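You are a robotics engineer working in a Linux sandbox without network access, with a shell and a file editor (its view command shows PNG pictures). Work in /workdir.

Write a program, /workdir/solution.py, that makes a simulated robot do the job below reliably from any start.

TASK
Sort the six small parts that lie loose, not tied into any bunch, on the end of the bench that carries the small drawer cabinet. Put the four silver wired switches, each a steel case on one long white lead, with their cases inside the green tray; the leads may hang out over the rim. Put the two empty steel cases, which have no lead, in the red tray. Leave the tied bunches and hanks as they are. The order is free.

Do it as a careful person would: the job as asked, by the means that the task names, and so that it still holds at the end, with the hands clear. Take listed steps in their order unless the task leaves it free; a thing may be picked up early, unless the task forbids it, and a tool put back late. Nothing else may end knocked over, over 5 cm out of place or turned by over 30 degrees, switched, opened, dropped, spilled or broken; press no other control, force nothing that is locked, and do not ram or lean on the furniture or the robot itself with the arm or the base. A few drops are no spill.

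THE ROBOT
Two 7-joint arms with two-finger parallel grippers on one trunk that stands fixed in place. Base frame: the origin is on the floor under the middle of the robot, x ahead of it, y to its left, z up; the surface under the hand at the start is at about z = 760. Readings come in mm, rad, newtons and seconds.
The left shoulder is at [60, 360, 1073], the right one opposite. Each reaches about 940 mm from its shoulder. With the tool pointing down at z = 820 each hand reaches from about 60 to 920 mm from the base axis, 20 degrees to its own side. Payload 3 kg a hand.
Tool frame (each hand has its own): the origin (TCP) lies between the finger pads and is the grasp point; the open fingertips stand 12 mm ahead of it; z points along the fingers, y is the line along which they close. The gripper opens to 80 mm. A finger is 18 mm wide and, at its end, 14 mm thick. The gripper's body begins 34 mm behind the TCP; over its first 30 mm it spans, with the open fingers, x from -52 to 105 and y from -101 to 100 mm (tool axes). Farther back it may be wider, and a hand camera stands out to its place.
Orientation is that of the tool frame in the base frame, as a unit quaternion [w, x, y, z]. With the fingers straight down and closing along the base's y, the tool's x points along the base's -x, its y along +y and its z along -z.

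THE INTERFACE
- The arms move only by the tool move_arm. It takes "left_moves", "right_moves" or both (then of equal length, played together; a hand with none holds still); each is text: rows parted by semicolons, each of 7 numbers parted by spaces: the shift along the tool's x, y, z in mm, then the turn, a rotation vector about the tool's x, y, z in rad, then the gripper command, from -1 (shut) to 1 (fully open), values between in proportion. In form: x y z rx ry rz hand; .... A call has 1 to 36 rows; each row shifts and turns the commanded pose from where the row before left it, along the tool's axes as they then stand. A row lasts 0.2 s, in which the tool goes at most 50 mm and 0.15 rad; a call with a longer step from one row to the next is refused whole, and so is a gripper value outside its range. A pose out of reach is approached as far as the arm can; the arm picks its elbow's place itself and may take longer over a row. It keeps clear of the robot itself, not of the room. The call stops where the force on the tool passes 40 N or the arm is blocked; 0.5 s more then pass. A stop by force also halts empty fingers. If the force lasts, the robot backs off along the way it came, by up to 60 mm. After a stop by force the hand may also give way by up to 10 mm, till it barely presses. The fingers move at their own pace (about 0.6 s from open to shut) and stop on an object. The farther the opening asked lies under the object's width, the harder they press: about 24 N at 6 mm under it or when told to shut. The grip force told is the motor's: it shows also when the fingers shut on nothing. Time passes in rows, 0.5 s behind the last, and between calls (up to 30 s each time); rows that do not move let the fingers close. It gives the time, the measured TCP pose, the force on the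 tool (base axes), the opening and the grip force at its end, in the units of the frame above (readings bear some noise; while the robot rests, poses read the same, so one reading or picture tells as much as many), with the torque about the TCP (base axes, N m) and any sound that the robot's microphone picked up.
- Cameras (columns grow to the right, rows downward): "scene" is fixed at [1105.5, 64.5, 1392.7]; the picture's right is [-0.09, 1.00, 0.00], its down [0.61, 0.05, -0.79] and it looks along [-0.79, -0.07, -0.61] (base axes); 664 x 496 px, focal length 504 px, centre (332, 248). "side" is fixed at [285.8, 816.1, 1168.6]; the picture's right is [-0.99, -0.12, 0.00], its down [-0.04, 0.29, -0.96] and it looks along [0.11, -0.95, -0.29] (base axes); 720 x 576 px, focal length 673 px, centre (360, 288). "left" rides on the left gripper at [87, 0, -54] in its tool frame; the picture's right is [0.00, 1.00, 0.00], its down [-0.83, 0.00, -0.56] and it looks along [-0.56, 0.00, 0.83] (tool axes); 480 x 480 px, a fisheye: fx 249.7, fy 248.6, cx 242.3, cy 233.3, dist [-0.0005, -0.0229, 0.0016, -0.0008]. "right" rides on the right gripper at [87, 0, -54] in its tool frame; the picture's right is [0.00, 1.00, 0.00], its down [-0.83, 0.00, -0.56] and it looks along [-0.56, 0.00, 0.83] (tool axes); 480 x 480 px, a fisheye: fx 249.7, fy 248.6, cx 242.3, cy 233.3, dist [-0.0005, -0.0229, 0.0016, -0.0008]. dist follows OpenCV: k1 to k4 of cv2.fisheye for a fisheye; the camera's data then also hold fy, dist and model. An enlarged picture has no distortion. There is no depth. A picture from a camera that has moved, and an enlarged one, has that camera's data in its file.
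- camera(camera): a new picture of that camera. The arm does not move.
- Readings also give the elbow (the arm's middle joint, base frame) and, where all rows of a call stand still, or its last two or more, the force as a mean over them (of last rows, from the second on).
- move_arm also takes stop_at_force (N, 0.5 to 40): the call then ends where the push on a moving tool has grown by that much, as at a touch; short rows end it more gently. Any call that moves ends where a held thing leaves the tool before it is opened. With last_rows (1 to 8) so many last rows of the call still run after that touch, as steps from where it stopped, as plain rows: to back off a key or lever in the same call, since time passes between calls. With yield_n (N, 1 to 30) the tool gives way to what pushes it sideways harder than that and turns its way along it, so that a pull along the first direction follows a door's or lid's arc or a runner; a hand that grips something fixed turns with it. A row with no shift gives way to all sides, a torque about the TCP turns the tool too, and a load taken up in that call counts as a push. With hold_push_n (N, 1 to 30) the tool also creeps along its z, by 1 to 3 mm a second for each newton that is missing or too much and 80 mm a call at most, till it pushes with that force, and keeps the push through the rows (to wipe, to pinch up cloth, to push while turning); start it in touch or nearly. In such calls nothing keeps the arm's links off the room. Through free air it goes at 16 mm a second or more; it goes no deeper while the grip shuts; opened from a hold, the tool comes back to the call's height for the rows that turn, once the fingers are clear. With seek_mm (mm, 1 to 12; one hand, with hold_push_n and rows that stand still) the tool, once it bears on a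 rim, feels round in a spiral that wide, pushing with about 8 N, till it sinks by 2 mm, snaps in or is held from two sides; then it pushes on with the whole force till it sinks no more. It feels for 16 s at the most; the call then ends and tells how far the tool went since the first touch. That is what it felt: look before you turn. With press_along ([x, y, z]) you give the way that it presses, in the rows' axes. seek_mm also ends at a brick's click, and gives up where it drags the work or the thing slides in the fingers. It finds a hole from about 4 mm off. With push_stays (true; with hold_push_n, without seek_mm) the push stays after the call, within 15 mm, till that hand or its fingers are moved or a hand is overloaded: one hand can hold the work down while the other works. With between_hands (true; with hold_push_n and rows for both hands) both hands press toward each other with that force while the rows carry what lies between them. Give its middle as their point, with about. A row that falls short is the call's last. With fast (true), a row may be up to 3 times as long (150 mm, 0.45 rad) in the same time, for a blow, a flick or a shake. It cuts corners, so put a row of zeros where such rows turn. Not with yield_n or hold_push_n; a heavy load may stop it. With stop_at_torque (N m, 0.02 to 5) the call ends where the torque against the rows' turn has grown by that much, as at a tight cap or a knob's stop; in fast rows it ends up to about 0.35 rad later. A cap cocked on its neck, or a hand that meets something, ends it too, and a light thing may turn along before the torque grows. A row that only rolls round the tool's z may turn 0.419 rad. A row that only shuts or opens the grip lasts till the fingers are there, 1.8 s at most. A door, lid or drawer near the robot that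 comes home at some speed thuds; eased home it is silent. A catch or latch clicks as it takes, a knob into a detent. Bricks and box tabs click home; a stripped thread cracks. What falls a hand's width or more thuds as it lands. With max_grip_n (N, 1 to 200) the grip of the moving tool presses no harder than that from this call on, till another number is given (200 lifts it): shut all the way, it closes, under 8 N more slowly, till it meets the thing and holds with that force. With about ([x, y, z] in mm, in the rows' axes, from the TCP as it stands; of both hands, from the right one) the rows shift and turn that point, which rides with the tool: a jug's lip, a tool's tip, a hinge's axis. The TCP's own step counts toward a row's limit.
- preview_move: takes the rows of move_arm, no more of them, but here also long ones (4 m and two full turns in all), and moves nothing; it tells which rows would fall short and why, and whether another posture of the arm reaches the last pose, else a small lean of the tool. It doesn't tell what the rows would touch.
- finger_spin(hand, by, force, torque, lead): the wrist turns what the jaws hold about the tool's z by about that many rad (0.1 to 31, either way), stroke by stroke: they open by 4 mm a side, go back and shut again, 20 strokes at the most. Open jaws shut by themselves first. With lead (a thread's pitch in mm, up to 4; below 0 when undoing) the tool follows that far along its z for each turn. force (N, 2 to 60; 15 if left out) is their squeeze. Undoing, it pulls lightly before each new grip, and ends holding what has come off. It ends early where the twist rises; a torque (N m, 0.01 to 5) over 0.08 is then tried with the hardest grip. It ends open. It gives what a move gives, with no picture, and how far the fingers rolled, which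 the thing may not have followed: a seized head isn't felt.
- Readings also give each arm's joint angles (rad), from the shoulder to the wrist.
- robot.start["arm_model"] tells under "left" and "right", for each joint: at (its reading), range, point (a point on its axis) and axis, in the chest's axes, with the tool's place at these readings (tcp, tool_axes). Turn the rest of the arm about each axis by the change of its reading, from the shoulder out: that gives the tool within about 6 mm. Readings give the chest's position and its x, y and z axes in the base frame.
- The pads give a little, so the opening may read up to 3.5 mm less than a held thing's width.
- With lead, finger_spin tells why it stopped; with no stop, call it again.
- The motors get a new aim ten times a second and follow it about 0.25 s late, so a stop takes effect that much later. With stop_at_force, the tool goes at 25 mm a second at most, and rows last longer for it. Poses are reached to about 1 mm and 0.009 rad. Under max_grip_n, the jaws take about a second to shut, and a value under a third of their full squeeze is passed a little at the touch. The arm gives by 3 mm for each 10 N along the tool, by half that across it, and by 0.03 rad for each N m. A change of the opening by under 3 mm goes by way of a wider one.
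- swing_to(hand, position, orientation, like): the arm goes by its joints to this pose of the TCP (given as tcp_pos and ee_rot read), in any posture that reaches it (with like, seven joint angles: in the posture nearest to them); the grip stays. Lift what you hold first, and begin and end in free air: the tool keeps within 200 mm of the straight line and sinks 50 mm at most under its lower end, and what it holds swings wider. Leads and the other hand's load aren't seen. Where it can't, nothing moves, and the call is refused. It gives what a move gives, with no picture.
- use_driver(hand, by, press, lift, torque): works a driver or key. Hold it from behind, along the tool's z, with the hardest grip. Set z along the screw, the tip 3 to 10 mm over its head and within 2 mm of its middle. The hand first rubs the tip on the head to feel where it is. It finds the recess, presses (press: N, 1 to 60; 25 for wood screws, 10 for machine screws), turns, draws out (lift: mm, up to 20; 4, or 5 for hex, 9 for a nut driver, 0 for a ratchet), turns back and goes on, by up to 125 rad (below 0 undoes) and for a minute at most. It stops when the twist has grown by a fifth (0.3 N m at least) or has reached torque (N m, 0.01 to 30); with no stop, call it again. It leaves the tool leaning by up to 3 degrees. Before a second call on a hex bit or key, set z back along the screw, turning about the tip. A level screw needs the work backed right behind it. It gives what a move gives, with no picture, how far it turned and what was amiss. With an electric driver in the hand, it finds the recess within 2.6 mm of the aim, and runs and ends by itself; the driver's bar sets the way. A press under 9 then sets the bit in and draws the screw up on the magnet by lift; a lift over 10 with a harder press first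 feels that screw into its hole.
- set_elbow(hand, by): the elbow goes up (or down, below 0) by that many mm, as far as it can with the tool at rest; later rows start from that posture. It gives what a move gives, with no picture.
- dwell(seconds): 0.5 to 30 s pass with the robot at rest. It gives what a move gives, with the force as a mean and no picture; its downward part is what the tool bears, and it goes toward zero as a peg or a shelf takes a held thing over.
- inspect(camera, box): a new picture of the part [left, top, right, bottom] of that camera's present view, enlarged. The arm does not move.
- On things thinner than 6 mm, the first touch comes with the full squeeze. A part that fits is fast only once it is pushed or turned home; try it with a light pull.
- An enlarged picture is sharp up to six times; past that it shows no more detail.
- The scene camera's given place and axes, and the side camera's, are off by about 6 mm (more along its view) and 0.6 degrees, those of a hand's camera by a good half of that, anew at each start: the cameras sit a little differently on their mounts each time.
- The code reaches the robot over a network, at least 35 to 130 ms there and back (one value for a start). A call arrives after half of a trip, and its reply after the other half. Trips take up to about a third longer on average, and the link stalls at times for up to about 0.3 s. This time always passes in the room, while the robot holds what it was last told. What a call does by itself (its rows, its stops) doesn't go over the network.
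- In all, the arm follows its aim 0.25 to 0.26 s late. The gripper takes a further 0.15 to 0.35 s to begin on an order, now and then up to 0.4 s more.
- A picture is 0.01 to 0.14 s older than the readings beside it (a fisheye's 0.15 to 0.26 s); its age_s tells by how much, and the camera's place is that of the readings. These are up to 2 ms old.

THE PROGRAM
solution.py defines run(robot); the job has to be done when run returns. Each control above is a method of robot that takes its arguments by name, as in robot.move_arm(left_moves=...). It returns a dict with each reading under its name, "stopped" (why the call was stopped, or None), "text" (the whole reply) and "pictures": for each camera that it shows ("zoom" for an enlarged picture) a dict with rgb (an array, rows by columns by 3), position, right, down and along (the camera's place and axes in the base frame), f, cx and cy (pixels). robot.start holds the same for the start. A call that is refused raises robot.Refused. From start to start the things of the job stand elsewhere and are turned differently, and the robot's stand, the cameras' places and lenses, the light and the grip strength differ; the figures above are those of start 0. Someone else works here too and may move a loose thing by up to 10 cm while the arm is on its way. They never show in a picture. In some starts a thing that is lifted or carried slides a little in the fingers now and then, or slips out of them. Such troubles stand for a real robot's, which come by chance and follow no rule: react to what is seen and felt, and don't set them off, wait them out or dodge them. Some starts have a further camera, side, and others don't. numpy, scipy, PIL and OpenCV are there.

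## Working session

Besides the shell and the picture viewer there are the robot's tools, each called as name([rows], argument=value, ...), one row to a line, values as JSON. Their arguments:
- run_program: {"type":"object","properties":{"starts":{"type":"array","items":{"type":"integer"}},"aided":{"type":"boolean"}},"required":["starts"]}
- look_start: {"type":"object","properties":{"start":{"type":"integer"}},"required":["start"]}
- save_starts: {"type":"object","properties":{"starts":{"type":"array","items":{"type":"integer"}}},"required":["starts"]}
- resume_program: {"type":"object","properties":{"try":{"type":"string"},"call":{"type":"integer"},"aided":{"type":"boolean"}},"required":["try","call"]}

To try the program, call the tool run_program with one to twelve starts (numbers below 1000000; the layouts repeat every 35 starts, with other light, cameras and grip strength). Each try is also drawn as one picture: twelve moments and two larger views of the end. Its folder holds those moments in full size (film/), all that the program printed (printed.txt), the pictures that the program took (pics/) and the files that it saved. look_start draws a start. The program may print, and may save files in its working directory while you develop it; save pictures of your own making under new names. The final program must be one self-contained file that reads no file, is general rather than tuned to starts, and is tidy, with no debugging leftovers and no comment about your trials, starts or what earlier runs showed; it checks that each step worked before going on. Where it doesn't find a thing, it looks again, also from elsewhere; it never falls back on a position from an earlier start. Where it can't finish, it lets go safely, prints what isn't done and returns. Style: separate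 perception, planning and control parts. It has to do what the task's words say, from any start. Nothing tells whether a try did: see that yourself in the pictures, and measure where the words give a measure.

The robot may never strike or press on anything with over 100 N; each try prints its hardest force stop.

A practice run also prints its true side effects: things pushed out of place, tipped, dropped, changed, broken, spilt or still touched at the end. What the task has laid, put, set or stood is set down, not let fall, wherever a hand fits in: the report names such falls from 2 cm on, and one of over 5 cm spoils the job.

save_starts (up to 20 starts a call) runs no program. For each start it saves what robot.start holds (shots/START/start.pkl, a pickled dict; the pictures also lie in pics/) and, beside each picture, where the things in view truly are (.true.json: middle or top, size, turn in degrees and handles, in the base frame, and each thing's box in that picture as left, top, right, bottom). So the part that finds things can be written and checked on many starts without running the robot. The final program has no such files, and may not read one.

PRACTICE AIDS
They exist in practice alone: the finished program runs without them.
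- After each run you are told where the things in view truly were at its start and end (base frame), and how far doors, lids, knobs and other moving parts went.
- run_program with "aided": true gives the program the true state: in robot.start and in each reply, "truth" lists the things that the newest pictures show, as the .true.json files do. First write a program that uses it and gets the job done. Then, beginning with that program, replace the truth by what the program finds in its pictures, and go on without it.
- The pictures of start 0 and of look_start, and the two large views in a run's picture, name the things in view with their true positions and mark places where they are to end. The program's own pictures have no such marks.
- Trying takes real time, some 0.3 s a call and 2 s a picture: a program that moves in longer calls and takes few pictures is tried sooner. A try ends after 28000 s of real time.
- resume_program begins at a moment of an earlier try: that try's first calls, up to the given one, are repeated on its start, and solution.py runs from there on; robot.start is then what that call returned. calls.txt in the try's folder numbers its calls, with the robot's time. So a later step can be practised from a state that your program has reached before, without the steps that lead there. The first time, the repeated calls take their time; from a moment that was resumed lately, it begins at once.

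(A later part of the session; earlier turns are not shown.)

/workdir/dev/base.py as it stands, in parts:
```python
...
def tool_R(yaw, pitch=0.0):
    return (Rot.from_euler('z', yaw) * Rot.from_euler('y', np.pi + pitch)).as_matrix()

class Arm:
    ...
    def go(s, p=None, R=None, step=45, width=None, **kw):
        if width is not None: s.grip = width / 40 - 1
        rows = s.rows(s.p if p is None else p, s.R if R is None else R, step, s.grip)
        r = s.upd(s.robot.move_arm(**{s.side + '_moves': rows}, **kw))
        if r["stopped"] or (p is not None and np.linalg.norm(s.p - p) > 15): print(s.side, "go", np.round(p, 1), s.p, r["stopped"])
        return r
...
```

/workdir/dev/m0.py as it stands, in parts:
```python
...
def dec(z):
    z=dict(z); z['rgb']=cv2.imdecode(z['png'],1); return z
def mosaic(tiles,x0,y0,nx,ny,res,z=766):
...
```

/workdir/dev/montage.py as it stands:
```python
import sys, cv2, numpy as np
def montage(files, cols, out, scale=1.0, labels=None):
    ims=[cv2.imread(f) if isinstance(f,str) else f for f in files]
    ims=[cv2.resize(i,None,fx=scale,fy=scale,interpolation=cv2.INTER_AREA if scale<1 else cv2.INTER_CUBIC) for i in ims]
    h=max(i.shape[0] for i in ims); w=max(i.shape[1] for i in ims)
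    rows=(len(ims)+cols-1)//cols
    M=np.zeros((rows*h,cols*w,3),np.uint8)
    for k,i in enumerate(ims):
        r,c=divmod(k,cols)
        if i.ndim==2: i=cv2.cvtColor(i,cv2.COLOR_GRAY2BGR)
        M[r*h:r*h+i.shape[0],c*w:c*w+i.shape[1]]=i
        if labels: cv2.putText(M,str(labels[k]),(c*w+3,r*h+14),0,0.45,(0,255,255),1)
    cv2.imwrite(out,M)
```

run_program(starts=[2,3,4,5,7,8,9,10,14,15,16,17], aided=true)

```text
start 2: the program ran to its end; ended at 46 s after 56 calls; force stops 0; side effects: none; picture: runs/006_start2/film.png
truly, at the start (base frame, mm): steel case middle [622.0, -62.0, 764.0], turned -179.0 degrees; red parts tray top [335.0, -11.0, 763.0], turned -5.0 degrees; steel case middle [530.0, 8.0, 764.0], turned 53.0 degrees; wired switch middle [568.0, 211.0, 764.0], turned -168.0 degrees; green parts tray top [335.0, 176.0, 763.0], turned -84.0 degrees; wired switch middle [474.0, 56.0, 764.0], turned 78.0 degrees; wired switch middle [228.0, 141.0, 764.0], turned -25.0 degrees; wired switch middle [544.0, 102.0, 766.0], turned 159.0 degrees; thin green wire hank middle [721.0, -238.0, 772.0], turned -90.0 degrees; long switch bunch middle [607.0, -293.0, 780.0], turned -90.0 degrees; long switch bunch middle [704.0, -358.0, 786.0], turned -90.0 degrees; switch lead middle [491.0, -67.0, 776.0]; long switch bunch middle [599.0, -399.0, 779.0], turned -90.0 degrees; switch lead middle [452.0, -85.0, 767.0]; switch lead middle [574.0, 26.0, 763.0]; green cord hank middle [649.0, -530.0, 776.0], turned -90.0 degrees
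truly, at the end (base frame, mm): steel case middle [622.0, -62.0, 764.0], turned -179.0 degrees; red parts tray top [335.0, -11.0, 763.0], turned -5.0 degrees; steel case middle [530.0, 8.0, 764.0], turned 53.0 degrees; wired switch middle [568.0, 211.0, 764.0], turned -168.0 degrees; green parts tray top [335.0, 176.0, 763.0], turned -84.0 degrees; wired switch middle [474.0, 56.0, 764.0], turned 78.0 degrees; wired switch middle [228.0, 141.0, 764.0], turned -25.0 degrees; wired switch middle [544.0, 102.0, 766.0], turned 159.0 degrees; switch lead middle [574.0, 26.0, 763.0]; switch lead middle [491.0, -67.0, 776.0]; switch lead middle [452.0, -85.0, 767.0]; parts tray middle [335.0, 176.0, 780.0], turned -84.0 degrees; parts tray middle [335.0, -11.0, 780.0], turned -5.0 degrees; green cord middle [417.0, -620.0, 810.0]; switch lead middle [244.0, 37.0, 764.0]; white sleeve bunch middle [439.0, -646.0, 817.0], turned -76.0 degrees

start 3: the program ran to its end; ended at 42 s after 56 calls; force stops 0; side effects: none; picture: runs/006_start3/film.png
truly, at the start (base frame, mm): steel case middle [650.0, -68.0, 764.0], turned -125.0 degrees; red parts tray top [387.0, -60.0, 763.0], turned -10.0 degrees; steel case middle [730.0, -60.0, 764.0], turned -48.0 degrees; wired switch middle [549.0, 104.0, 764.0], turned -158.0 degrees; green parts tray top [327.0, 145.0, 763.0], turned -172.0 degrees; wired switch middle [501.0, 104.0, 764.0], turned 157.0 degrees; wired switch middle [431.0, 253.0, 764.0], turned 168.0 degrees; wired switch middle [553.0, -60.0, 764.0], turned -166.0 degrees; switch lead middle [605.0, -223.0, 785.0]; switch lead middle [500.0, -82.0, 768.0]; long switch bunch middle [607.0, -292.0, 780.0], turned -90.0 degrees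; switch lead middle [558.0, -78.0, 772.0]; parts tray middle [387.0, -60.0, 780.0], turned -10.0 degrees; long switch bunch middle [599.0, -399.0, 779.0], turned -90.0 degrees; long switch bunch middle [704.0, -358.0, 786.0], turned -90.0 degrees; parts tray middle [327.0, 145.0, 780.0], turned -172.0 degrees
truly, at the end (base frame, mm): steel case middle [650.0, -68.0, 764.0], turned -125.0 degrees; red parts tray top [387.0, -60.0, 763.0], turned -10.0 degrees; steel case middle [730.0, -60.0, 764.0], turned -48.0 degrees; wired switch middle [549.0, 104.0, 764.0], turned -158.0 degrees; green parts tray top [327.0, 145.0, 763.0], turned -172.0 degrees; wired switch middle [501.0, 104.0, 764.0], turned 157.0 degrees; wired switch middle [431.0, 253.0, 764.0], turned 168.0 degrees; wired switch middle [553.0, -60.0, 764.0], turned -166.0 degrees; switch lead middle [558.0, -78.0, 772.0]; switch lead middle [500.0, -82.0, 768.0]; switch lead middle [454.0, 68.0, 763.0]; switch lead middle [605.0, -223.0, 785.0]; parts tray middle [387.0, -60.0, 780.0], turned -10.0 degrees; long switch bunch middle [607.0, -292.0, 780.0], turned -90.0 degrees; thin green wire hank middle [721.0, -237.0, 772.0], turned -90.0 degrees; green cord middle [417.0, -620.0, 810.0]

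start 4: the program ran to its end; ended at 42 s after 56 calls; force stops 0; side effects: none; picture: runs/006_start4/film.png
truly, at the start (base frame, mm): steel case middle [668.0, 140.0, 764.0], turned -141.0 degrees; red parts tray top [370.0, -11.0, 763.0], turned 82.0 degrees; steel case middle [618.0, 8.0, 764.0], turned 90.0 degrees; wired switch middle [433.0, 216.0, 764.0], turned -179.0 degrees; green parts tray top [317.0, 180.0, 763.0], turned 117.0 degrees; wired switch middle [506.0, 2.0, 764.0], turned -144.0 degrees; wired switch middle [436.0, 117.0, 764.0], turned -176.0 degrees; wired switch middle [547.0, 194.0, 766.0], turned -94.0 degrees; switch lead middle [526.0, -176.0, 774.0]; switch lead middle [467.0, -70.0, 768.0]; thin green wire hank middle [721.0, -237.0, 772.0], turned -90.0 degrees; long switch bunch middle [607.0, -292.0, 780.0], turned -90.0 degrees; switch lead middle [450.0, 32.0, 765.0]; parts tray middle [317.0, 180.0, 780.0], turned 117.0 degrees; long switch bunch middle [704.0, -358.0, 786.0], turned -90.0 degrees; parts tray middle [370.0, -11.0, 780.0], turned 82.0 degrees
truly, at the end (base frame, mm): steel case middle [668.0, 140.0, 764.0], turned -141.0 degrees; red parts tray top [370.0, -11.0, 763.0], turned 82.0 degrees; steel case middle [618.0, 8.0, 764.0], turned 90.0 degrees; wired switch middle [433.0, 216.0, 764.0], turned -179.0 degrees; wired switch middle [506.0, 2.0, 764.0], turned -144.0 degrees; wired switch middle [436.0, 117.0, 764.0], turned -176.0 degrees; wired switch middle [547.0, 194.0, 766.0], turned -94.0 degrees; switch lead middle [722.0, 193.0, 771.0]; switch lead middle [450.0, 32.0, 765.0]; parts tray middle [317.0, 180.0, 780.0], turned 117.0 degrees; parts tray middle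 [370.0, -11.0, 780.0], turned 82.0 degrees; switch lead middle [467.0, -70.0, 768.0]; green cord middle [417.0, -620.0, 810.0]; white sleeve bunch middle [439.0, -646.0, 817.0], turned -76.0 degrees; switch lead middle [526.0, -176.0, 774.0]; green cord middle [530.0, -590.0, 777.0]

start 5: the program ran to its end; ended at 39 s after 56 calls; force stops 0; side effects: none; picture: runs/006_start5/film.png
truly, at the start (base frame, mm): steel case middle [763.0, -122.0, 764.0], turned -58.0 degrees; red parts tray top [306.0, -108.0, 763.0], turned -52.0 degrees; steel case middle [493.0, -92.0, 764.0], turned -171.0 degrees; wired switch middle [561.0, 202.0, 764.0], turned -95.0 degrees; green parts tray top [333.0, 156.0, 763.0], turned 169.0 degrees; wired switch middle [499.0, 177.0, 764.0], turned -106.0 degrees; wired switch middle [366.0, 15.0, 764.0], turned -135.0 degrees; wired switch middle [301.0, 26.0, 766.0], turned -131.0 degrees; thin green wire hank middle [721.0, -287.0, 772.0], turned -90.0 degrees; switch lead middle [442.0, -152.0, 768.0]; switch lead middle [439.0, -81.0, 773.0]; switch lead middle [544.0, 28.0, 763.0]; long switch bunch middle [607.0, -342.0, 780.0], turned -90.0 degrees; switch lead middle [633.0, 74.0, 763.0]; long switch bunch middle [704.0, -408.0, 786.0], turned -90.0 degrees; long switch bunch middle [599.0, -449.0, 779.0], turned -90.0 degrees
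truly, at the end (base frame, mm): steel case middle [763.0, -122.0, 764.0], turned -58.0 degrees; red parts tray top [306.0, -108.0, 763.0], turned -52.0 degrees; steel case middle [493.0, -92.0, 764.0], turned -171.0 degrees; wired switch middle [561.0, 202.0, 764.0], turned -95.0 degrees; green parts tray top [333.0, 156.0, 763.0], turned 169.0 degrees; wired switch middle [499.0, 177.0, 764.0], turned -106.0 degrees; wired switch middle [366.0, 15.0, 764.0], turned -135.0 degrees; wired switch middle [301.0, 26.0, 766.0], turned -131.0 degrees; parts tray middle [333.0, 156.0, 780.0], turned 169.0 degrees; parts tray middle [306.0, -108.0, 780.0], turned -52.0 degrees; switch lead middle [439.0, -81.0, 773.0]; switch lead middle [442.0, -152.0, 768.0]; switch lead middle [544.0, 28.0, 763.0]; green cord middle [417.0, -670.0, 810.0]; white sleeve bunch middle [439.0, -696.0, 817.0], turned -76.0 degrees; switch lead middle [633.0, 74.0, 763.0]
left go [ 711.7 -192.3  920. ] [ 646.  -130.6 1018.3] None
left go [ 763. -122.  860.] [ 651.6 -129.3 1009. ] None

start 7: the program ran to its end; ended at 39 s after 56 calls; force stops 0; side effects: none; picture: runs/006_start7/film.png
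truly, at the start (base frame, mm): steel case middle [544.0, -73.0, 764.0], turned -72.0 degrees; red parts tray top [300.0, -104.0, 763.0], turned 174.0 degrees; steel case middle [544.0, -177.0, 764.0], turned -64.0 degrees; wired switch middle [528.0, 84.0, 764.0], turned -23.0 degrees; green parts tray top [355.0, 93.0, 763.0], turned 159.0 degrees; wired switch middle [528.0, 30.0, 764.0], turned 33.0 degrees; wired switch middle [417.0, -74.0, 764.0], turned -118.0 degrees; wired switch middle [430.0, -12.0, 764.0], turned -4.0 degrees; thin green wire hank middle [721.0, -338.0, 772.0], turned -90.0 degrees; switch lead middle [499.0, -227.0, 768.0]; long switch bunch middle [607.0, -393.0, 780.0], turned -90.0 degrees; switch lead middle [429.0, 149.0, 772.0]; long switch bunch middle [704.0, -458.0, 786.0], turned -90.0 degrees; switch lead middle [604.0, 19.0, 763.0]; long switch bunch middle [599.0, -499.0, 779.0], turned -90.0 degrees; parts tray middle [355.0, 93.0, 780.0], turned 159.0 degrees
truly, at the end (base frame, mm): steel case middle [544.0, -73.0, 764.0], turned -72.0 degrees; red parts tray top [300.0, -104.0, 763.0], turned 174.0 degrees; steel case middle [544.0, -177.0, 764.0], turned -64.0 degrees; wired switch middle [528.0, 84.0, 764.0], turned -23.0 degrees; green parts tray top [355.0, 93.0, 763.0], turned 159.0 degrees; wired switch middle [528.0, 30.0, 764.0], turned 33.0 degrees; wired switch middle [417.0, -74.0, 764.0], turned -118.0 degrees; wired switch middle [430.0, -12.0, 764.0], turned -4.0 degrees; switch lead middle [479.0, -41.0, 765.0]; parts tray middle [355.0, 93.0, 780.0], turned 159.0 degrees; parts tray middle [300.0, -104.0, 780.0], turned 174.0 degrees; switch lead middle [429.0, 149.0, 772.0]; switch lead middle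 [604.0, 19.0, 763.0]; switch lead middle [499.0, -227.0, 768.0]; green cord middle [417.0, -720.0, 810.0]; white sleeve bunch middle [439.0, -746.0, 817.0], turned -76.0 degrees

start 8: the program ran to its end; ended at 51 s after 56 calls; force stops 0; side effects: none; picture: runs/006_start8/film.png
truly, at the start (base frame, mm): steel case middle [746.0, 155.0, 764.0], turned 125.0 degrees; red parts tray top [374.0, -2.0, 763.0], turned -77.0 degrees; steel case middle [765.0, 45.0, 764.0], turned -23.0 degrees; wired switch middle [548.0, 114.0, 764.0], turned -113.0 degrees; green parts tray top [375.0, 224.0, 763.0], turned -39.0 degrees; wired switch middle [627.0, 18.0, 764.0], turned 68.0 degrees; wired switch middle [550.0, 188.0, 764.0], turned -49.0 degrees; wired switch middle [520.0, -40.0, 764.0], turned -162.0 degrees; parts tray middle [374.0, -2.0, 780.0], turned -77.0 degrees; switch lead middle [566.0, -100.0, 769.0]; switch lead middle [585.0, -40.0, 766.0]; parts tray middle [375.0, 224.0, 780.0], turned -39.0 degrees; switch lead middle [585.0, -198.0, 781.0]; switch lead middle [631.0, 125.0, 765.0]; long switch bunch middle [657.0, -292.0, 780.0], turned -90.0 degrees
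truly, at the end (base frame, mm): steel case middle [746.0, 155.0, 764.0], turned 125.0 degrees; red parts tray top [374.0, -2.0, 763.0], turned -77.0 degrees; steel case middle [765.0, 45.0, 764.0], turned -23.0 degrees; wired switch middle [548.0, 114.0, 764.0], turned -113.0 degrees; green parts tray top [375.0, 224.0, 763.0], turned -39.0 degrees; wired switch middle [627.0, 18.0, 764.0], turned 68.0 degrees; wired switch middle [550.0, 188.0, 764.0], turned -49.0 degrees; wired switch middle [520.0, -40.0, 764.0], turned -162.0 degrees; switch lead middle [585.0, -40.0, 766.0]; switch lead middle [566.0, -100.0, 769.0]; parts tray middle [374.0, -2.0, 780.0], turned -77.0 degrees; switch lead middle [585.0, -198.0, 781.0]; switch lead middle [631.0, 125.0, 765.0]; long switch bunch middle [657.0, -292.0, 780.0], turned -90.0 degrees; parts tray middle [375.0, 224.0, 780.0], turned -39.0 degrees; green cord middle [467.0, -620.0, 810.0]
truly, parts that move: third second small parts cabinet drawer slides from 0 (shut) to 125 (open) mm: 0 at the start, 0 to 0 on the way, 0 at the end; bottom second small parts cabinet drawer slides from 0 (shut) to 125 (open) mm: 0 at the start, 0 to 0 on the way, 0 at the end; second second small parts cabinet drawer slides from 0 (shut) to 125 (open) mm: 0 at the start, 0 to 0 on the way, 0 at the end; third third small parts cabinet drawer slides from 0 (shut) to 125 (open) mm: 0 at the start, 0 to 0 on the way, 0 at the end

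start 9: the program ran to its end; ended at 44 s after 56 calls; force stops 0; side effects: none; picture: runs/006_start9/film.png
truly, at the start (base frame, mm): steel case middle [561.0, 15.0, 764.0], turned -145.0 degrees; red parts tray top [386.0, -61.0, 763.0], turned -127.0 degrees; steel case middle [762.0, -120.0, 764.0], turned -38.0 degrees; wired switch middle [566.0, 92.0, 764.0], turned 45.0 degrees; green parts tray top [307.0, 143.0, 763.0], turned -4.0 degrees; wired switch middle [550.0, -41.0, 764.0], turned -90.0 degrees; wired switch middle [561.0, -100.0, 764.0], turned -161.0 degrees; wired switch middle [626.0, 91.0, 765.0], turned 19.0 degrees; switch lead middle [569.0, -287.0, 772.0]; long switch bunch middle [657.0, -343.0, 780.0], turned -90.0 degrees; switch lead middle [613.0, -167.0, 770.0]; long switch bunch middle [649.0, -449.0, 779.0], turned -90.0 degrees; long switch bunch middle [754.0, -408.0, 786.0], turned -90.0 degrees; thin green wire hank middle [771.0, -288.0, 772.0], turned -90.0 degrees; switch lead middle [516.0, 39.0, 762.0]; switch lead middle [565.0, 239.0, 743.0]
truly, at the end (base frame, mm): steel case middle [561.0, 15.0, 764.0], turned -145.0 degrees; red parts tray top [386.0, -61.0, 763.0], turned -127.0 degrees; steel case middle [762.0, -120.0, 764.0], turned -38.0 degrees; wired switch middle [566.0, 92.0, 764.0], turned 45.0 degrees; green parts tray top [307.0, 143.0, 763.0], turned -4.0 degrees; wired switch middle [550.0, -41.0, 764.0], turned -90.0 degrees; wired switch middle [561.0, -100.0, 764.0], turned -161.0 degrees; wired switch middle [626.0, 91.0, 765.0], turned 19.0 degrees; switch lead middle [516.0, 39.0, 762.0]; switch lead middle [565.0, 239.0, 743.0]; switch lead middle [613.0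, -167.0, 770.0]; parts tray middle [386.0, -61.0, 780.0], turned -127.0 degrees; parts tray middle [307.0, 143.0, 780.0], turned -4.0 degrees; green cord middle [467.0, -670.0, 810.0]; white sleeve bunch middle [489.0, -696.0, 817.0], turned -76.0 degrees; switch lead middle [569.0, -287.0, 772.0]
left go [ 710.8 -190.4  920. ] [ 681.3 -151.   905.6] None
left go [ 762. -120.  860.] [ 683.4 -149.1  905.1] None

start 10: the program ran to its end; ended at 45 s after 56 calls; force stops 0; side effects: none; picture: runs/006_start10/film.png
truly, at the start (base frame, mm): steel case middle [629.0, 36.0, 764.0], turned 1.0 degrees; red parts tray top [317.0, -5.0, 763.0], turned 2.0 degrees; steel case middle [589.0, 21.0, 764.0], turned -122.0 degrees; wired switch middle [483.0, 72.0, 764.0], turned -84.0 degrees; green parts tray top [306.0, 177.0, 763.0], turned 106.0 degrees; wired switch middle [519.0, 213.0, 764.0], turned 4.0 degrees; wired switch middle [475.0, -88.0, 764.0], turned -30.0 degrees; wired switch middle [568.0, 91.0, 765.0], turned 24.0 degrees; switch lead middle [550.0, -108.0, 763.0]; thin green wire hank middle [721.0, -288.0, 772.0], turned -90.0 degrees; switch lead middle [492.0, 232.0, 746.0]; switch lead middle [576.0, 196.0, 761.0]; long switch bunch middle [607.0, -343.0, 780.0], turned -90.0 degrees; switch lead middle [529.0, -46.0, 763.0]; parts tray middle [306.0, 177.0, 780.0], turned 106.0 degrees; long switch bunch middle [704.0, -408.0, 786.0], turned -90.0 degrees
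truly, at the end (base frame, mm): steel case middle [629.0, 36.0, 764.0], turned 1.0 degrees; red parts tray top [317.0, -5.0, 763.0], turned 2.0 degrees; steel case middle [589.0, 21.0, 764.0], turned -122.0 degrees; wired switch middle [483.0, 72.0, 764.0], turned -84.0 degrees; green parts tray top [306.0, 177.0, 763.0], turned 106.0 degrees; wired switch middle [519.0, 213.0, 764.0], turned 4.0 degrees; wired switch middle [475.0, -88.0, 764.0], turned -30.0 degrees; wired switch middle [568.0, 91.0, 765.0], turned 24.0 degrees; switch lead middle [576.0, 196.0, 761.0]; switch lead middle [529.0, -46.0, 763.0]; switch lead middle [492.0, 232.0, 746.0]; switch lead middle [550.0, -108.0, 763.0]; parts tray middle [317.0, -5.0, 780.0], turned 2.0 degrees; parts tray middle [306.0, 177.0, 780.0], turned 106.0 degrees; green cord middle [417.0, -670.0, 810.0]; white sleeve bunch middle [439.0, -696.0, 817.0], turned -76.0 degrees

start 14: the program ran to its end; ended at 49 s after 56 calls; force stops 0; side effects: none; picture: runs/006_start14/film.png
truly, at the start (base frame, mm): steel case middle [769.0, 30.0, 764.0], turned 102.0 degrees; red parts tray top [281.0, -18.0, 763.0], turned -161.0 degrees; steel case middle [423.0, -54.0, 764.0], turned 102.0 degrees; wired switch middle [411.0, 265.0, 764.0], turned 128.0 degrees; green parts tray top [284.0, 227.0, 763.0], turned -122.0 degrees; wired switch middle [473.0, -8.0, 764.0], turned -106.0 degrees; wired switch middle [454.0, 148.0, 764.0], turned -101.0 degrees; wired switch middle [562.0, 214.0, 764.0], turned 92.0 degrees; switch lead middle [544.0, -156.0, 771.0]; switch lead middle [464.0, 7.0, 764.0]; long switch bunch middle [607.0, -293.0, 780.0], turned -90.0 degrees; switch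 lead middle [391.0, 197.0, 797.0]; parts tray middle [281.0, -18.0, 780.0], turned -161.0 degrees; thin green wire hank middle [721.0, -238.0, 772.0], turned -90.0 degrees; long switch bunch middle [599.0, -399.0, 779.0], turned -90.0 degrees; long switch bunch middle [704.0, -358.0, 786.0], turned -90.0 degrees
truly, at the end (base frame, mm): steel case middle [769.0, 30.0, 764.0], turned 102.0 degrees; red parts tray top [281.0, -18.0, 763.0], turned -161.0 degrees; steel case middle [423.0, -54.0, 764.0], turned 102.0 degrees; wired switch middle [411.0, 265.0, 764.0], turned 128.0 degrees; green parts tray top [284.0, 227.0, 763.0], turned -122.0 degrees; wired switch middle [473.0, -8.0, 764.0], turned -106.0 degrees; wired switch middle [454.0, 148.0, 764.0], turned -101.0 degrees; wired switch middle [562.0, 214.0, 764.0], turned 92.0 degrees; switch lead middle [391.0, 197.0, 797.0]; switch lead middle [398.0, 100.0, 763.0]; switch lead middle [464.0, 7.0, 764.0]; parts tray middle [284.0, 227.0, 780.0], turned -122.0 degrees; green cord middle [417.0, -620.0, 810.0]; white sleeve bunch middle [439.0, -646.0, 817.0], turned -76.0 degrees; parts tray middle [281.0, -18.0, 780.0], turned -161.0 degrees; green cord middle [530.0, -590.0, 777.0]
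truly, parts that move: second right small parts cabinet drawer slides from 0 (shut) to 125 (open) mm: 0 at the start, 0 to 0 on the way, 0 at the end; third right small parts cabinet drawer slides from 0 (shut) to 125 (open) mm: 0 at the start, 0 to 0 on the way, 0 at the end; top right small parts cabinet drawer slides from 0 (shut) to 125 (open) mm: 0 at the start, 0 to 0 on the way, 0 at the end; third third small parts cabinet drawer slides from 0 (shut) to 125 (open) mm: 0 at the start, 0 to 0 on the way, 0 at the end; bottom third small parts cabinet drawer slides from 0 (shut) to 125 (open) mm: 0 at the start, 0 to 0 on the way, 0 at the end; second third small parts cabinet drawer slides from 0 (shut) to 125 (open) mm: 0 at the start, 0 to 0 on the way, 0 at the end; third second small parts cabinet drawer slides from 0 (shut) to 125 (open) mm: 0 at the start, 0 to 0 on the way, 0 at the end

start 15: the program ran to its end; ended at 43 s after 56 calls; force stops 0; side effects: none; picture: runs/006_start15/film.png
truly, at the start (base frame, mm): steel case middle [715.0, -92.0, 764.0], turned 144.0 degrees; red parts tray top [266.0, -72.0, 763.0], turned 162.0 degrees; steel case middle [649.0, 14.0, 764.0], turned 60.0 degrees; wired switch middle [442.0, 7.0, 764.0], turned 53.0 degrees; green parts tray top [303.0, 163.0, 763.0], turned -126.0 degrees; wired switch middle [505.0, 210.0, 764.0], turned -10.0 degrees; wired switch middle [500.0, -80.0, 764.0], turned -133.0 degrees; wired switch middle [407.0, -30.0, 765.0], turned 119.0 degrees; switch lead middle [550.0, -251.0, 774.0]; switch lead middle [450.0, -144.0, 768.0]; long switch bunch middle [607.0, -343.0, 780.0], turned -90.0 degrees; thin green wire hank middle [721.0, -288.0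, 772.0], turned -90.0 degrees; long switch bunch middle [704.0, -408.0, 786.0], turned -90.0 degrees; long switch bunch middle [599.0, -449.0, 779.0], turned -90.0 degrees; switch lead middle [264.0, -126.0, 788.0]; switch lead middle [643.0, 230.0, 761.0]
truly, at the end (base frame, mm): steel case middle [715.0, -92.0, 764.0], turned 144.0 degrees; red parts tray top [266.0, -72.0, 763.0], turned 162.0 degrees; steel case middle [649.0, 14.0, 764.0], turned 60.0 degrees; wired switch middle [442.0, 7.0, 764.0], turned 53.0 degrees; green parts tray top [303.0, 163.0, 763.0], turned -126.0 degrees; wired switch middle [505.0, 210.0, 764.0], turned -10.0 degrees; wired switch middle [500.0, -80.0, 764.0], turned -133.0 degrees; wired switch middle [407.0, -30.0, 765.0], turned 119.0 degrees; switch lead middle [450.0, -144.0, 768.0]; parts tray middle [266.0, -72.0, 780.0], turned 162.0 degrees; switch lead middle [264.0, -125.0, 788.0]; parts tray middle [303.0, 163.0, 780.0], turned -126.0 degrees; switch lead middle [550.0, -251.0, 774.0]; green cord middle [417.0, -670.0, 810.0]; white sleeve bunch middle [439.0, -696.0, 817.0], turned -76.0 degrees; long switch bunch middle [607.0, -343.0, 780.0], turned -90.0 degrees

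start 16: the program ran to its end; ended at 42 s after 56 calls; force stops 0; side effects: none; picture: runs/006_start16/film.png
truly, at the start (base frame, mm): steel case middle [586.0, -7.0, 764.0], turned -133.0 degrees; red parts tray top [268.0, -133.0, 763.0], turned -1.0 degrees; steel case middle [629.0, -155.0, 764.0], turned -142.0 degrees; wired switch middle [422.0, -58.0, 764.0], turned 82.0 degrees; green parts tray top [347.0, 87.0, 763.0], turned -163.0 degrees; wired switch middle [515.0, -82.0, 764.0], turned 172.0 degrees; wired switch middle [503.0, 56.0, 764.0], turned 75.0 degrees; wired switch middle [294.0, -37.0, 764.0], turned -55.0 degrees; switch lead middle [425.0, 70.0, 794.0]; switch lead middle [527.0, -270.0, 772.0]; long switch bunch middle [607.0, -393.0, 780.0], turned -90.0 degrees; parts tray middle [347.0, 87.0, 780.0], turned -163.0 degrees; switch lead middle [393.0, -179.0, 768.0]; switch lead middle [462.0, -67.0, 763.0]; long switch bunch middle [599.0, -499.0, 779.0], turned -90.0 degrees; long switch bunch middle [704.0, -458.0, 786.0], turned -90.0 degrees
truly, at the end (base frame, mm): steel case middle [586.0, -7.0, 764.0], turned -133.0 degrees; red parts tray top [268.0, -133.0, 763.0], turned -1.0 degrees; steel case middle [629.0, -155.0, 764.0], turned -142.0 degrees; wired switch middle [422.0, -58.0, 764.0], turned 82.0 degrees; green parts tray top [347.0, 87.0, 763.0], turned -163.0 degrees; wired switch middle [515.0, -82.0, 764.0], turned 172.0 degrees; wired switch middle [503.0, 56.0, 764.0], turned 75.0 degrees; wired switch middle [294.0, -37.0, 764.0], turned -55.0 degrees; parts tray middle [268.0, -133.0, 780.0], turned -1.0 degrees; parts tray middle [347.0, 87.0, 780.0], turned -163.0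 degrees; switch lead middle [425.0, 70.0, 794.0]; switch lead middle [462.0, -67.0, 763.0]; switch lead middle [393.0, -179.0, 768.0]; switch lead middle [527.0, -270.0, 772.0]; green cord middle [417.0, -720.0, 810.0]; white sleeve bunch middle [439.0, -746.0, 817.0], turned -76.0 degrees

start 17: the program ran to its end; ended at 42 s after 56 calls; force stops 0; side effects: none; picture: runs/006_start17/film.png
truly, at the start (base frame, mm): steel case middle [642.0, 67.0, 764.0], turned 174.0 degrees; red parts tray top [358.0, -34.0, 763.0], turned 8.0 degrees; steel case middle [404.0, -146.0, 764.0], turned 84.0 degrees; wired switch middle [492.0, 231.0, 764.0], turned 153.0 degrees; green parts tray top [289.0, 208.0, 763.0], turned 129.0 degrees; wired switch middle [534.0, 254.0, 764.0], turned -137.0 degrees; wired switch middle [517.0, 25.0, 764.0], turned 32.0 degrees; wired switch middle [460.0, 136.0, 766.0], turned -83.0 degrees; long switch bunch middle [607.0, -293.0, 780.0], turned -90.0 degrees; switch lead middle [487.0, 50.0, 763.0]; parts tray middle [358.0, -34.0, 780.0], turned 8.0 degrees; switch lead middle [550.0, 80.0, 763.0]; thin green wire hank middle [721.0, -238.0, 772.0], turned -90.0 degrees; switch lead middle [631.0, 167.0, 771.0]; switch lead middle [621.0, 97.0, 765.0]; long switch bunch middle [704.0, -358.0, 786.0], turned -90.0 degrees
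truly, at the end (base frame, mm): steel case middle [642.0, 67.0, 764.0], turned 174.0 degrees; red parts tray top [358.0, -34.0, 763.0], turned 8.0 degrees; steel case middle [404.0, -146.0, 764.0], turned 84.0 degrees; wired switch middle [492.0, 231.0, 764.0], turned 153.0 degrees; green parts tray top [289.0, 208.0, 763.0], turned 129.0 degrees; wired switch middle [534.0, 254.0, 764.0], turned -137.0 degrees; wired switch middle [517.0, 25.0, 764.0], turned 32.0 degrees; wired switch middle [460.0, 136.0, 766.0], turned -83.0 degrees; switch lead middle [487.0, 50.0, 763.0]; switch lead middle [550.0, 80.0, 763.0]; switch lead middle [621.0, 97.0, 765.0]; switch lead middle [631.0, 167.0, 771.0]; parts tray middle [289.0, 208.0, 780.0], turned 129.0 degrees; parts tray middle [358.0, -34.0, 780.0], turned 8.0 degrees; green cord middle [417.0, -620.0, 810.0]; white sleeve bunch middle [439.0, -646.0, 817.0], turned -76.0 degrees
```

```bash
cd /workdir; for k in 2 3 4 5 7 8 9 10 14 15 16 17; do cp runs/006_start$k/data.pkl data/s$k.pkl; done; du -sh runs data; df -h . | tail -1
```

```text
319M	runs
87M	data
/dev/vda        252G  1.9G   80G   3% /
```

```bash
cd /workdir; cat > dev/m1.py <<'E'
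from m0 import *
ims=[]
ks=[2,3,4,5,7,8,9,10,14,15,16,17]
for k in ks:
    d=pickle.load(open(f'data/s{k}.pkl','rb'))
    ims.append(np.clip(mosaic([dec(t) for t in d['tiles']],170.,-340.,500,500,1.36),0,255).astype(np.uint8)[...,::-1].copy())
montage(ims,4,'view/a.png',1,ks)
E
PYTHONPATH=dev python3 dev/m1.py
```

```text
Traceback (most recent call last):
  File "/workdir/dev/m1.py", line 1, in <module>
    from m0 import *
  File "/workdir/dev/m0.py", line 2, in <module>
    from base import *
  File "/workdir/dev/base.py", line 2, in <module>
    import numpy as np, cv2
ModuleNotFoundError: No module named 'cv2'
```

View /workdir/view/a.png

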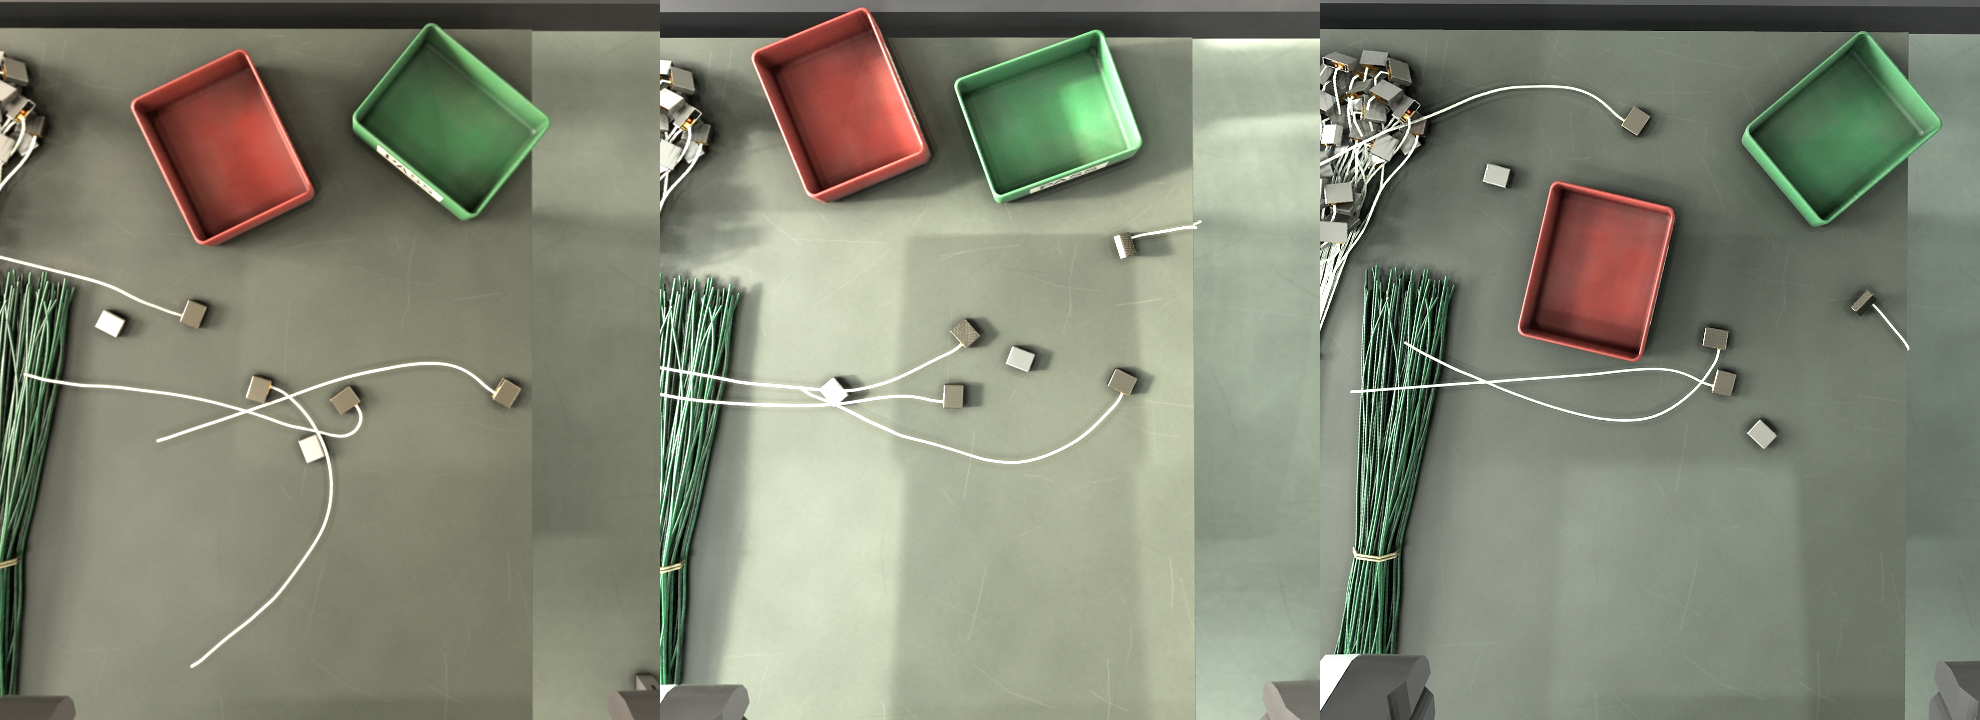

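```bash
cd /workdir; python3 dev/m1.py && echo ok
```

```text
ok
```

View /workdir/view/a.png

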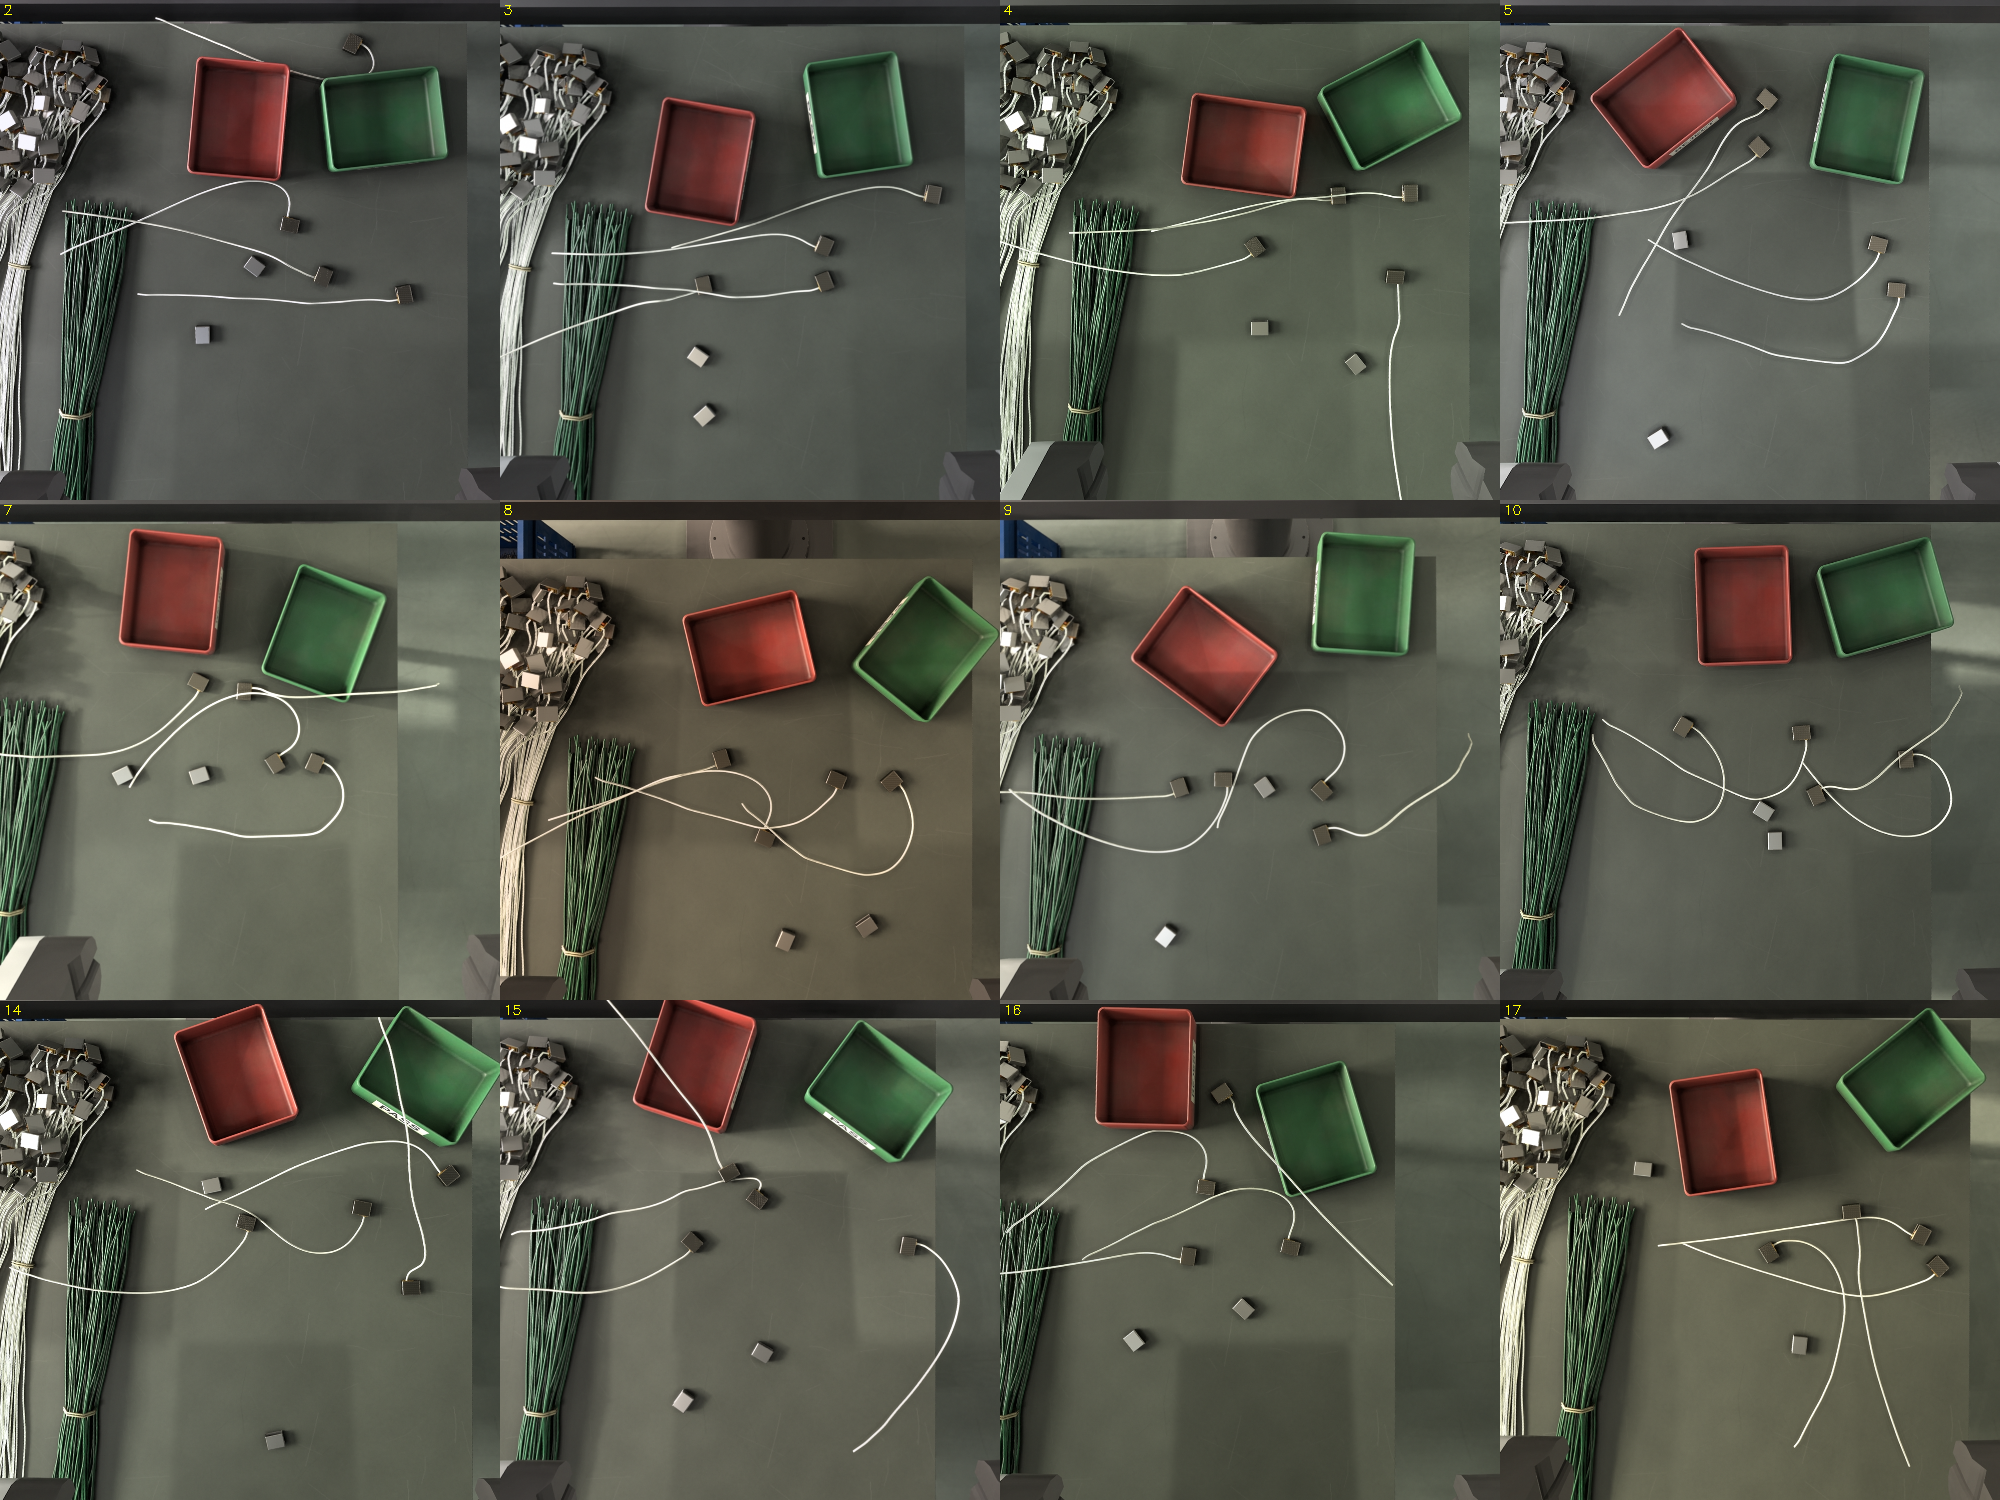

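```bash
cd /workdir; cat > dev/e5.py <<'E'
def run(robot):
    L, R = Arm(robot, 'left'), Arm(robot, 'right')
    R.go([330, -560, 1100], tool_R(-0.5))
    def pv(p, yaw):
        d = L.R.T @ (np.array(p, float) - L.p)
        return robot.preview_move(left_moves='%f %f 0 0 0 %f 1; 0 0 %f 0 0 0 1' % (d[0], d[1], -yaw, d[2]))
    r = pv([500, 100, 776], 0); print({k: v for k, v in r.items() if k != 'truth'})
    r = pv([900, 100, 776], 0); print({k: v for k, v in r.items() if k != 'truth'})
    az = -0.55
    for z in (776, 900, 1090):
        for rad in (220, 250, 280, 310, 340, 760, 780, 800, 815):
            res = []
            for rel in (0, 1.6, -3.1):
                t = pv([60 + rad * np.cos(az), 360 + rad * np.sin(az), z], az + rel)['text']
                res.append(t[:48])
            print(z, rad, res)
E
cat dev/base.py dev/e5.py > solution.py
```

```text
(no output)
```

run_program(starts=[0], aided=true)

```text
start 0: the program ran to its end; ended at 6 s after 84 calls; force stops 0; side effects: none; picture: runs/007_start0/film.png
truly, at the start (base frame, mm): steel case middle [415.0, -118.0, 764.0], turned -118.0 degrees; red parts tray top [267.0, -118.0, 763.0], turned -115.0 degrees; steel case middle [731.0, -63.0, 764.0], turned 84.0 degrees; wired switch middle [406.0, -41.0, 764.0], turned 20.0 degrees; green parts tray top [260.0, 74.0, 763.0], turned 99.0 degrees; wired switch middle [548.0, -74.0, 764.0], turned 140.0 degrees; wired switch middle [437.0, 164.0, 764.0], turned 150.0 degrees; wired switch middle [506.0, 91.0, 766.0], turned 21.0 degrees; switch lead middle [523.0, -254.0, 771.0]; long switch bunch middle [607.0, -392.0, 780.0], turned -90.0 degrees; thin green wire hank middle [721.0, -337.0, 772.0], turned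 -90.0 degrees; long switch bunch middle [704.0, -458.0, 786.0], turned -90.0 degrees; long switch bunch middle [599.0, -499.0, 779.0], turned -90.0 degrees; switch lead middle [387.0, -137.0, 762.0]; switch lead middle [448.0, 226.0, 713.0]; long switch bunch middle [574.0, -582.0, 777.0], turned -90.0 degrees
truly, at the end (base frame, mm): steel case middle [415.0, -118.0, 764.0], turned -118.0 degrees; red parts tray top [267.0, -118.0, 763.0], turned -115.0 degrees; steel case middle [731.0, -63.0, 764.0], turned 84.0 degrees; wired switch middle [406.0, -41.0, 764.0], turned 20.0 degrees; green parts tray top [260.0, 74.0, 763.0], turned 99.0 degrees; wired switch middle [548.0, -74.0, 764.0], turned 140.0 degrees; wired switch middle [437.0, 164.0, 764.0], turned 150.0 degrees; wired switch middle [506.0, 91.0, 766.0], turned 21.0 degrees; green cord middle [417.0, -720.0, 810.0]; white sleeve bunch middle [439.0, -746.0, 817.0], turned -76.0 degrees; long switch bunch middle [574.0, -582.0, 777.0], turned -90.0 degrees; switch lead middle [448.0, 226.0, 713.0]; long switch bunch middle [599.0, -499.0, 779.0], turned -90.0 degrees; long switch bunch middle [590.0, -692.0, 781.0], turned -90.0 degrees; green cord middle [530.0, -690.0, 777.0]; long switch bunch middle [607.0, -392.0, 780.0], turned -90.0 degrees
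6 780 ['every row is in reach', 'every row is in reach', 'every row is in reach']
776 800 ['left hand would fall short: row 1, 2 (row 1: the', 'left hand would fall short: row 1, 2 (row 1: the', 'left hand would fall short: row 1, 2 (row 1: the']
776 815 ['left hand would fall short: row 1, 2 (row 1: the', 'left hand would fall short: row 1, 2 (row 1: the', 'left hand would fall short: row 1, 2 (row 1: the']
900 220 ['left hand would fall short: row 2 (row 2: joint ', 'left hand would fall short: row 2 (row 2: joint ', 'left hand would fall short: row 2 (row 2: joint ']
900 250 ['left hand would fall short: row 2 (row 2: joint ', 'left hand would fall short: row 2 (row 2: joint ', 'left hand would fall short: row 2 (row 2: the ar']
900 280 ['every row is in reach', 'every row is in reach', 'every row is in reach']
900 310 ['every row is in reach', 'every row is in reach', 'every row is in reach']
900 340 ['every row is in reach', 'every row is in reach', 'every row is in reach']
900 760 ['every row is in reach', 'every row is in reach', 'every row is in reach']
900 780 ['every row is in reach', 'every row is in reach', 'every row is in reach']
900 800 ['left hand would fall short: row 1, 2 (row 1: the', 'left hand would fall short: row 1, 2 (row 1: the', 'left hand would fall short: row 1, 2 (row 1: the']
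900 815 ['left hand would fall short: row 1, 2 (row 1: the', 'left hand would fall short: row 1, 2 (row 1: the', 'left hand would fall short: row 1, 2 (row 1: the']
1090 220 ['every row is in reach', 'every row is in reach', 'every row is in reach']
1090 250 ['every row is in reach', 'every row is in reach', 'every row is in reach']
1090 280 ['every row is in reach', 'every row is in reach', 'every row is in reach']
1090 310 ['every row is in reach', 'every row is in reach', 'every row is in reach']
1090 340 ['every row is in reach', 'every row is in reach', 'every row is in reach']
1090 760 ['every row is in reach', 'every row is in reach', 'every row is in reach']
1090 780 ['left hand would fall short: row 2 (row 2: the ar', 'left hand would fall short: row 2 (row 2: the ar', 'left hand would fall short: row 2 (row 2: the ar']
1090 800 ['left hand would fall short: row 1, 2 (row 1: the', 'left hand would fall short: row 1, 2 (row 1: the', 'left hand would fall short: row 1, 2 (row 1: the']
1090 815 ['left hand would fall short: row 1, 2 (row 1: the', 'left hand would fall short: row 1, 2 (row 1: the', 'left hand would fall short: row 1, 2 (row 1: the']
```

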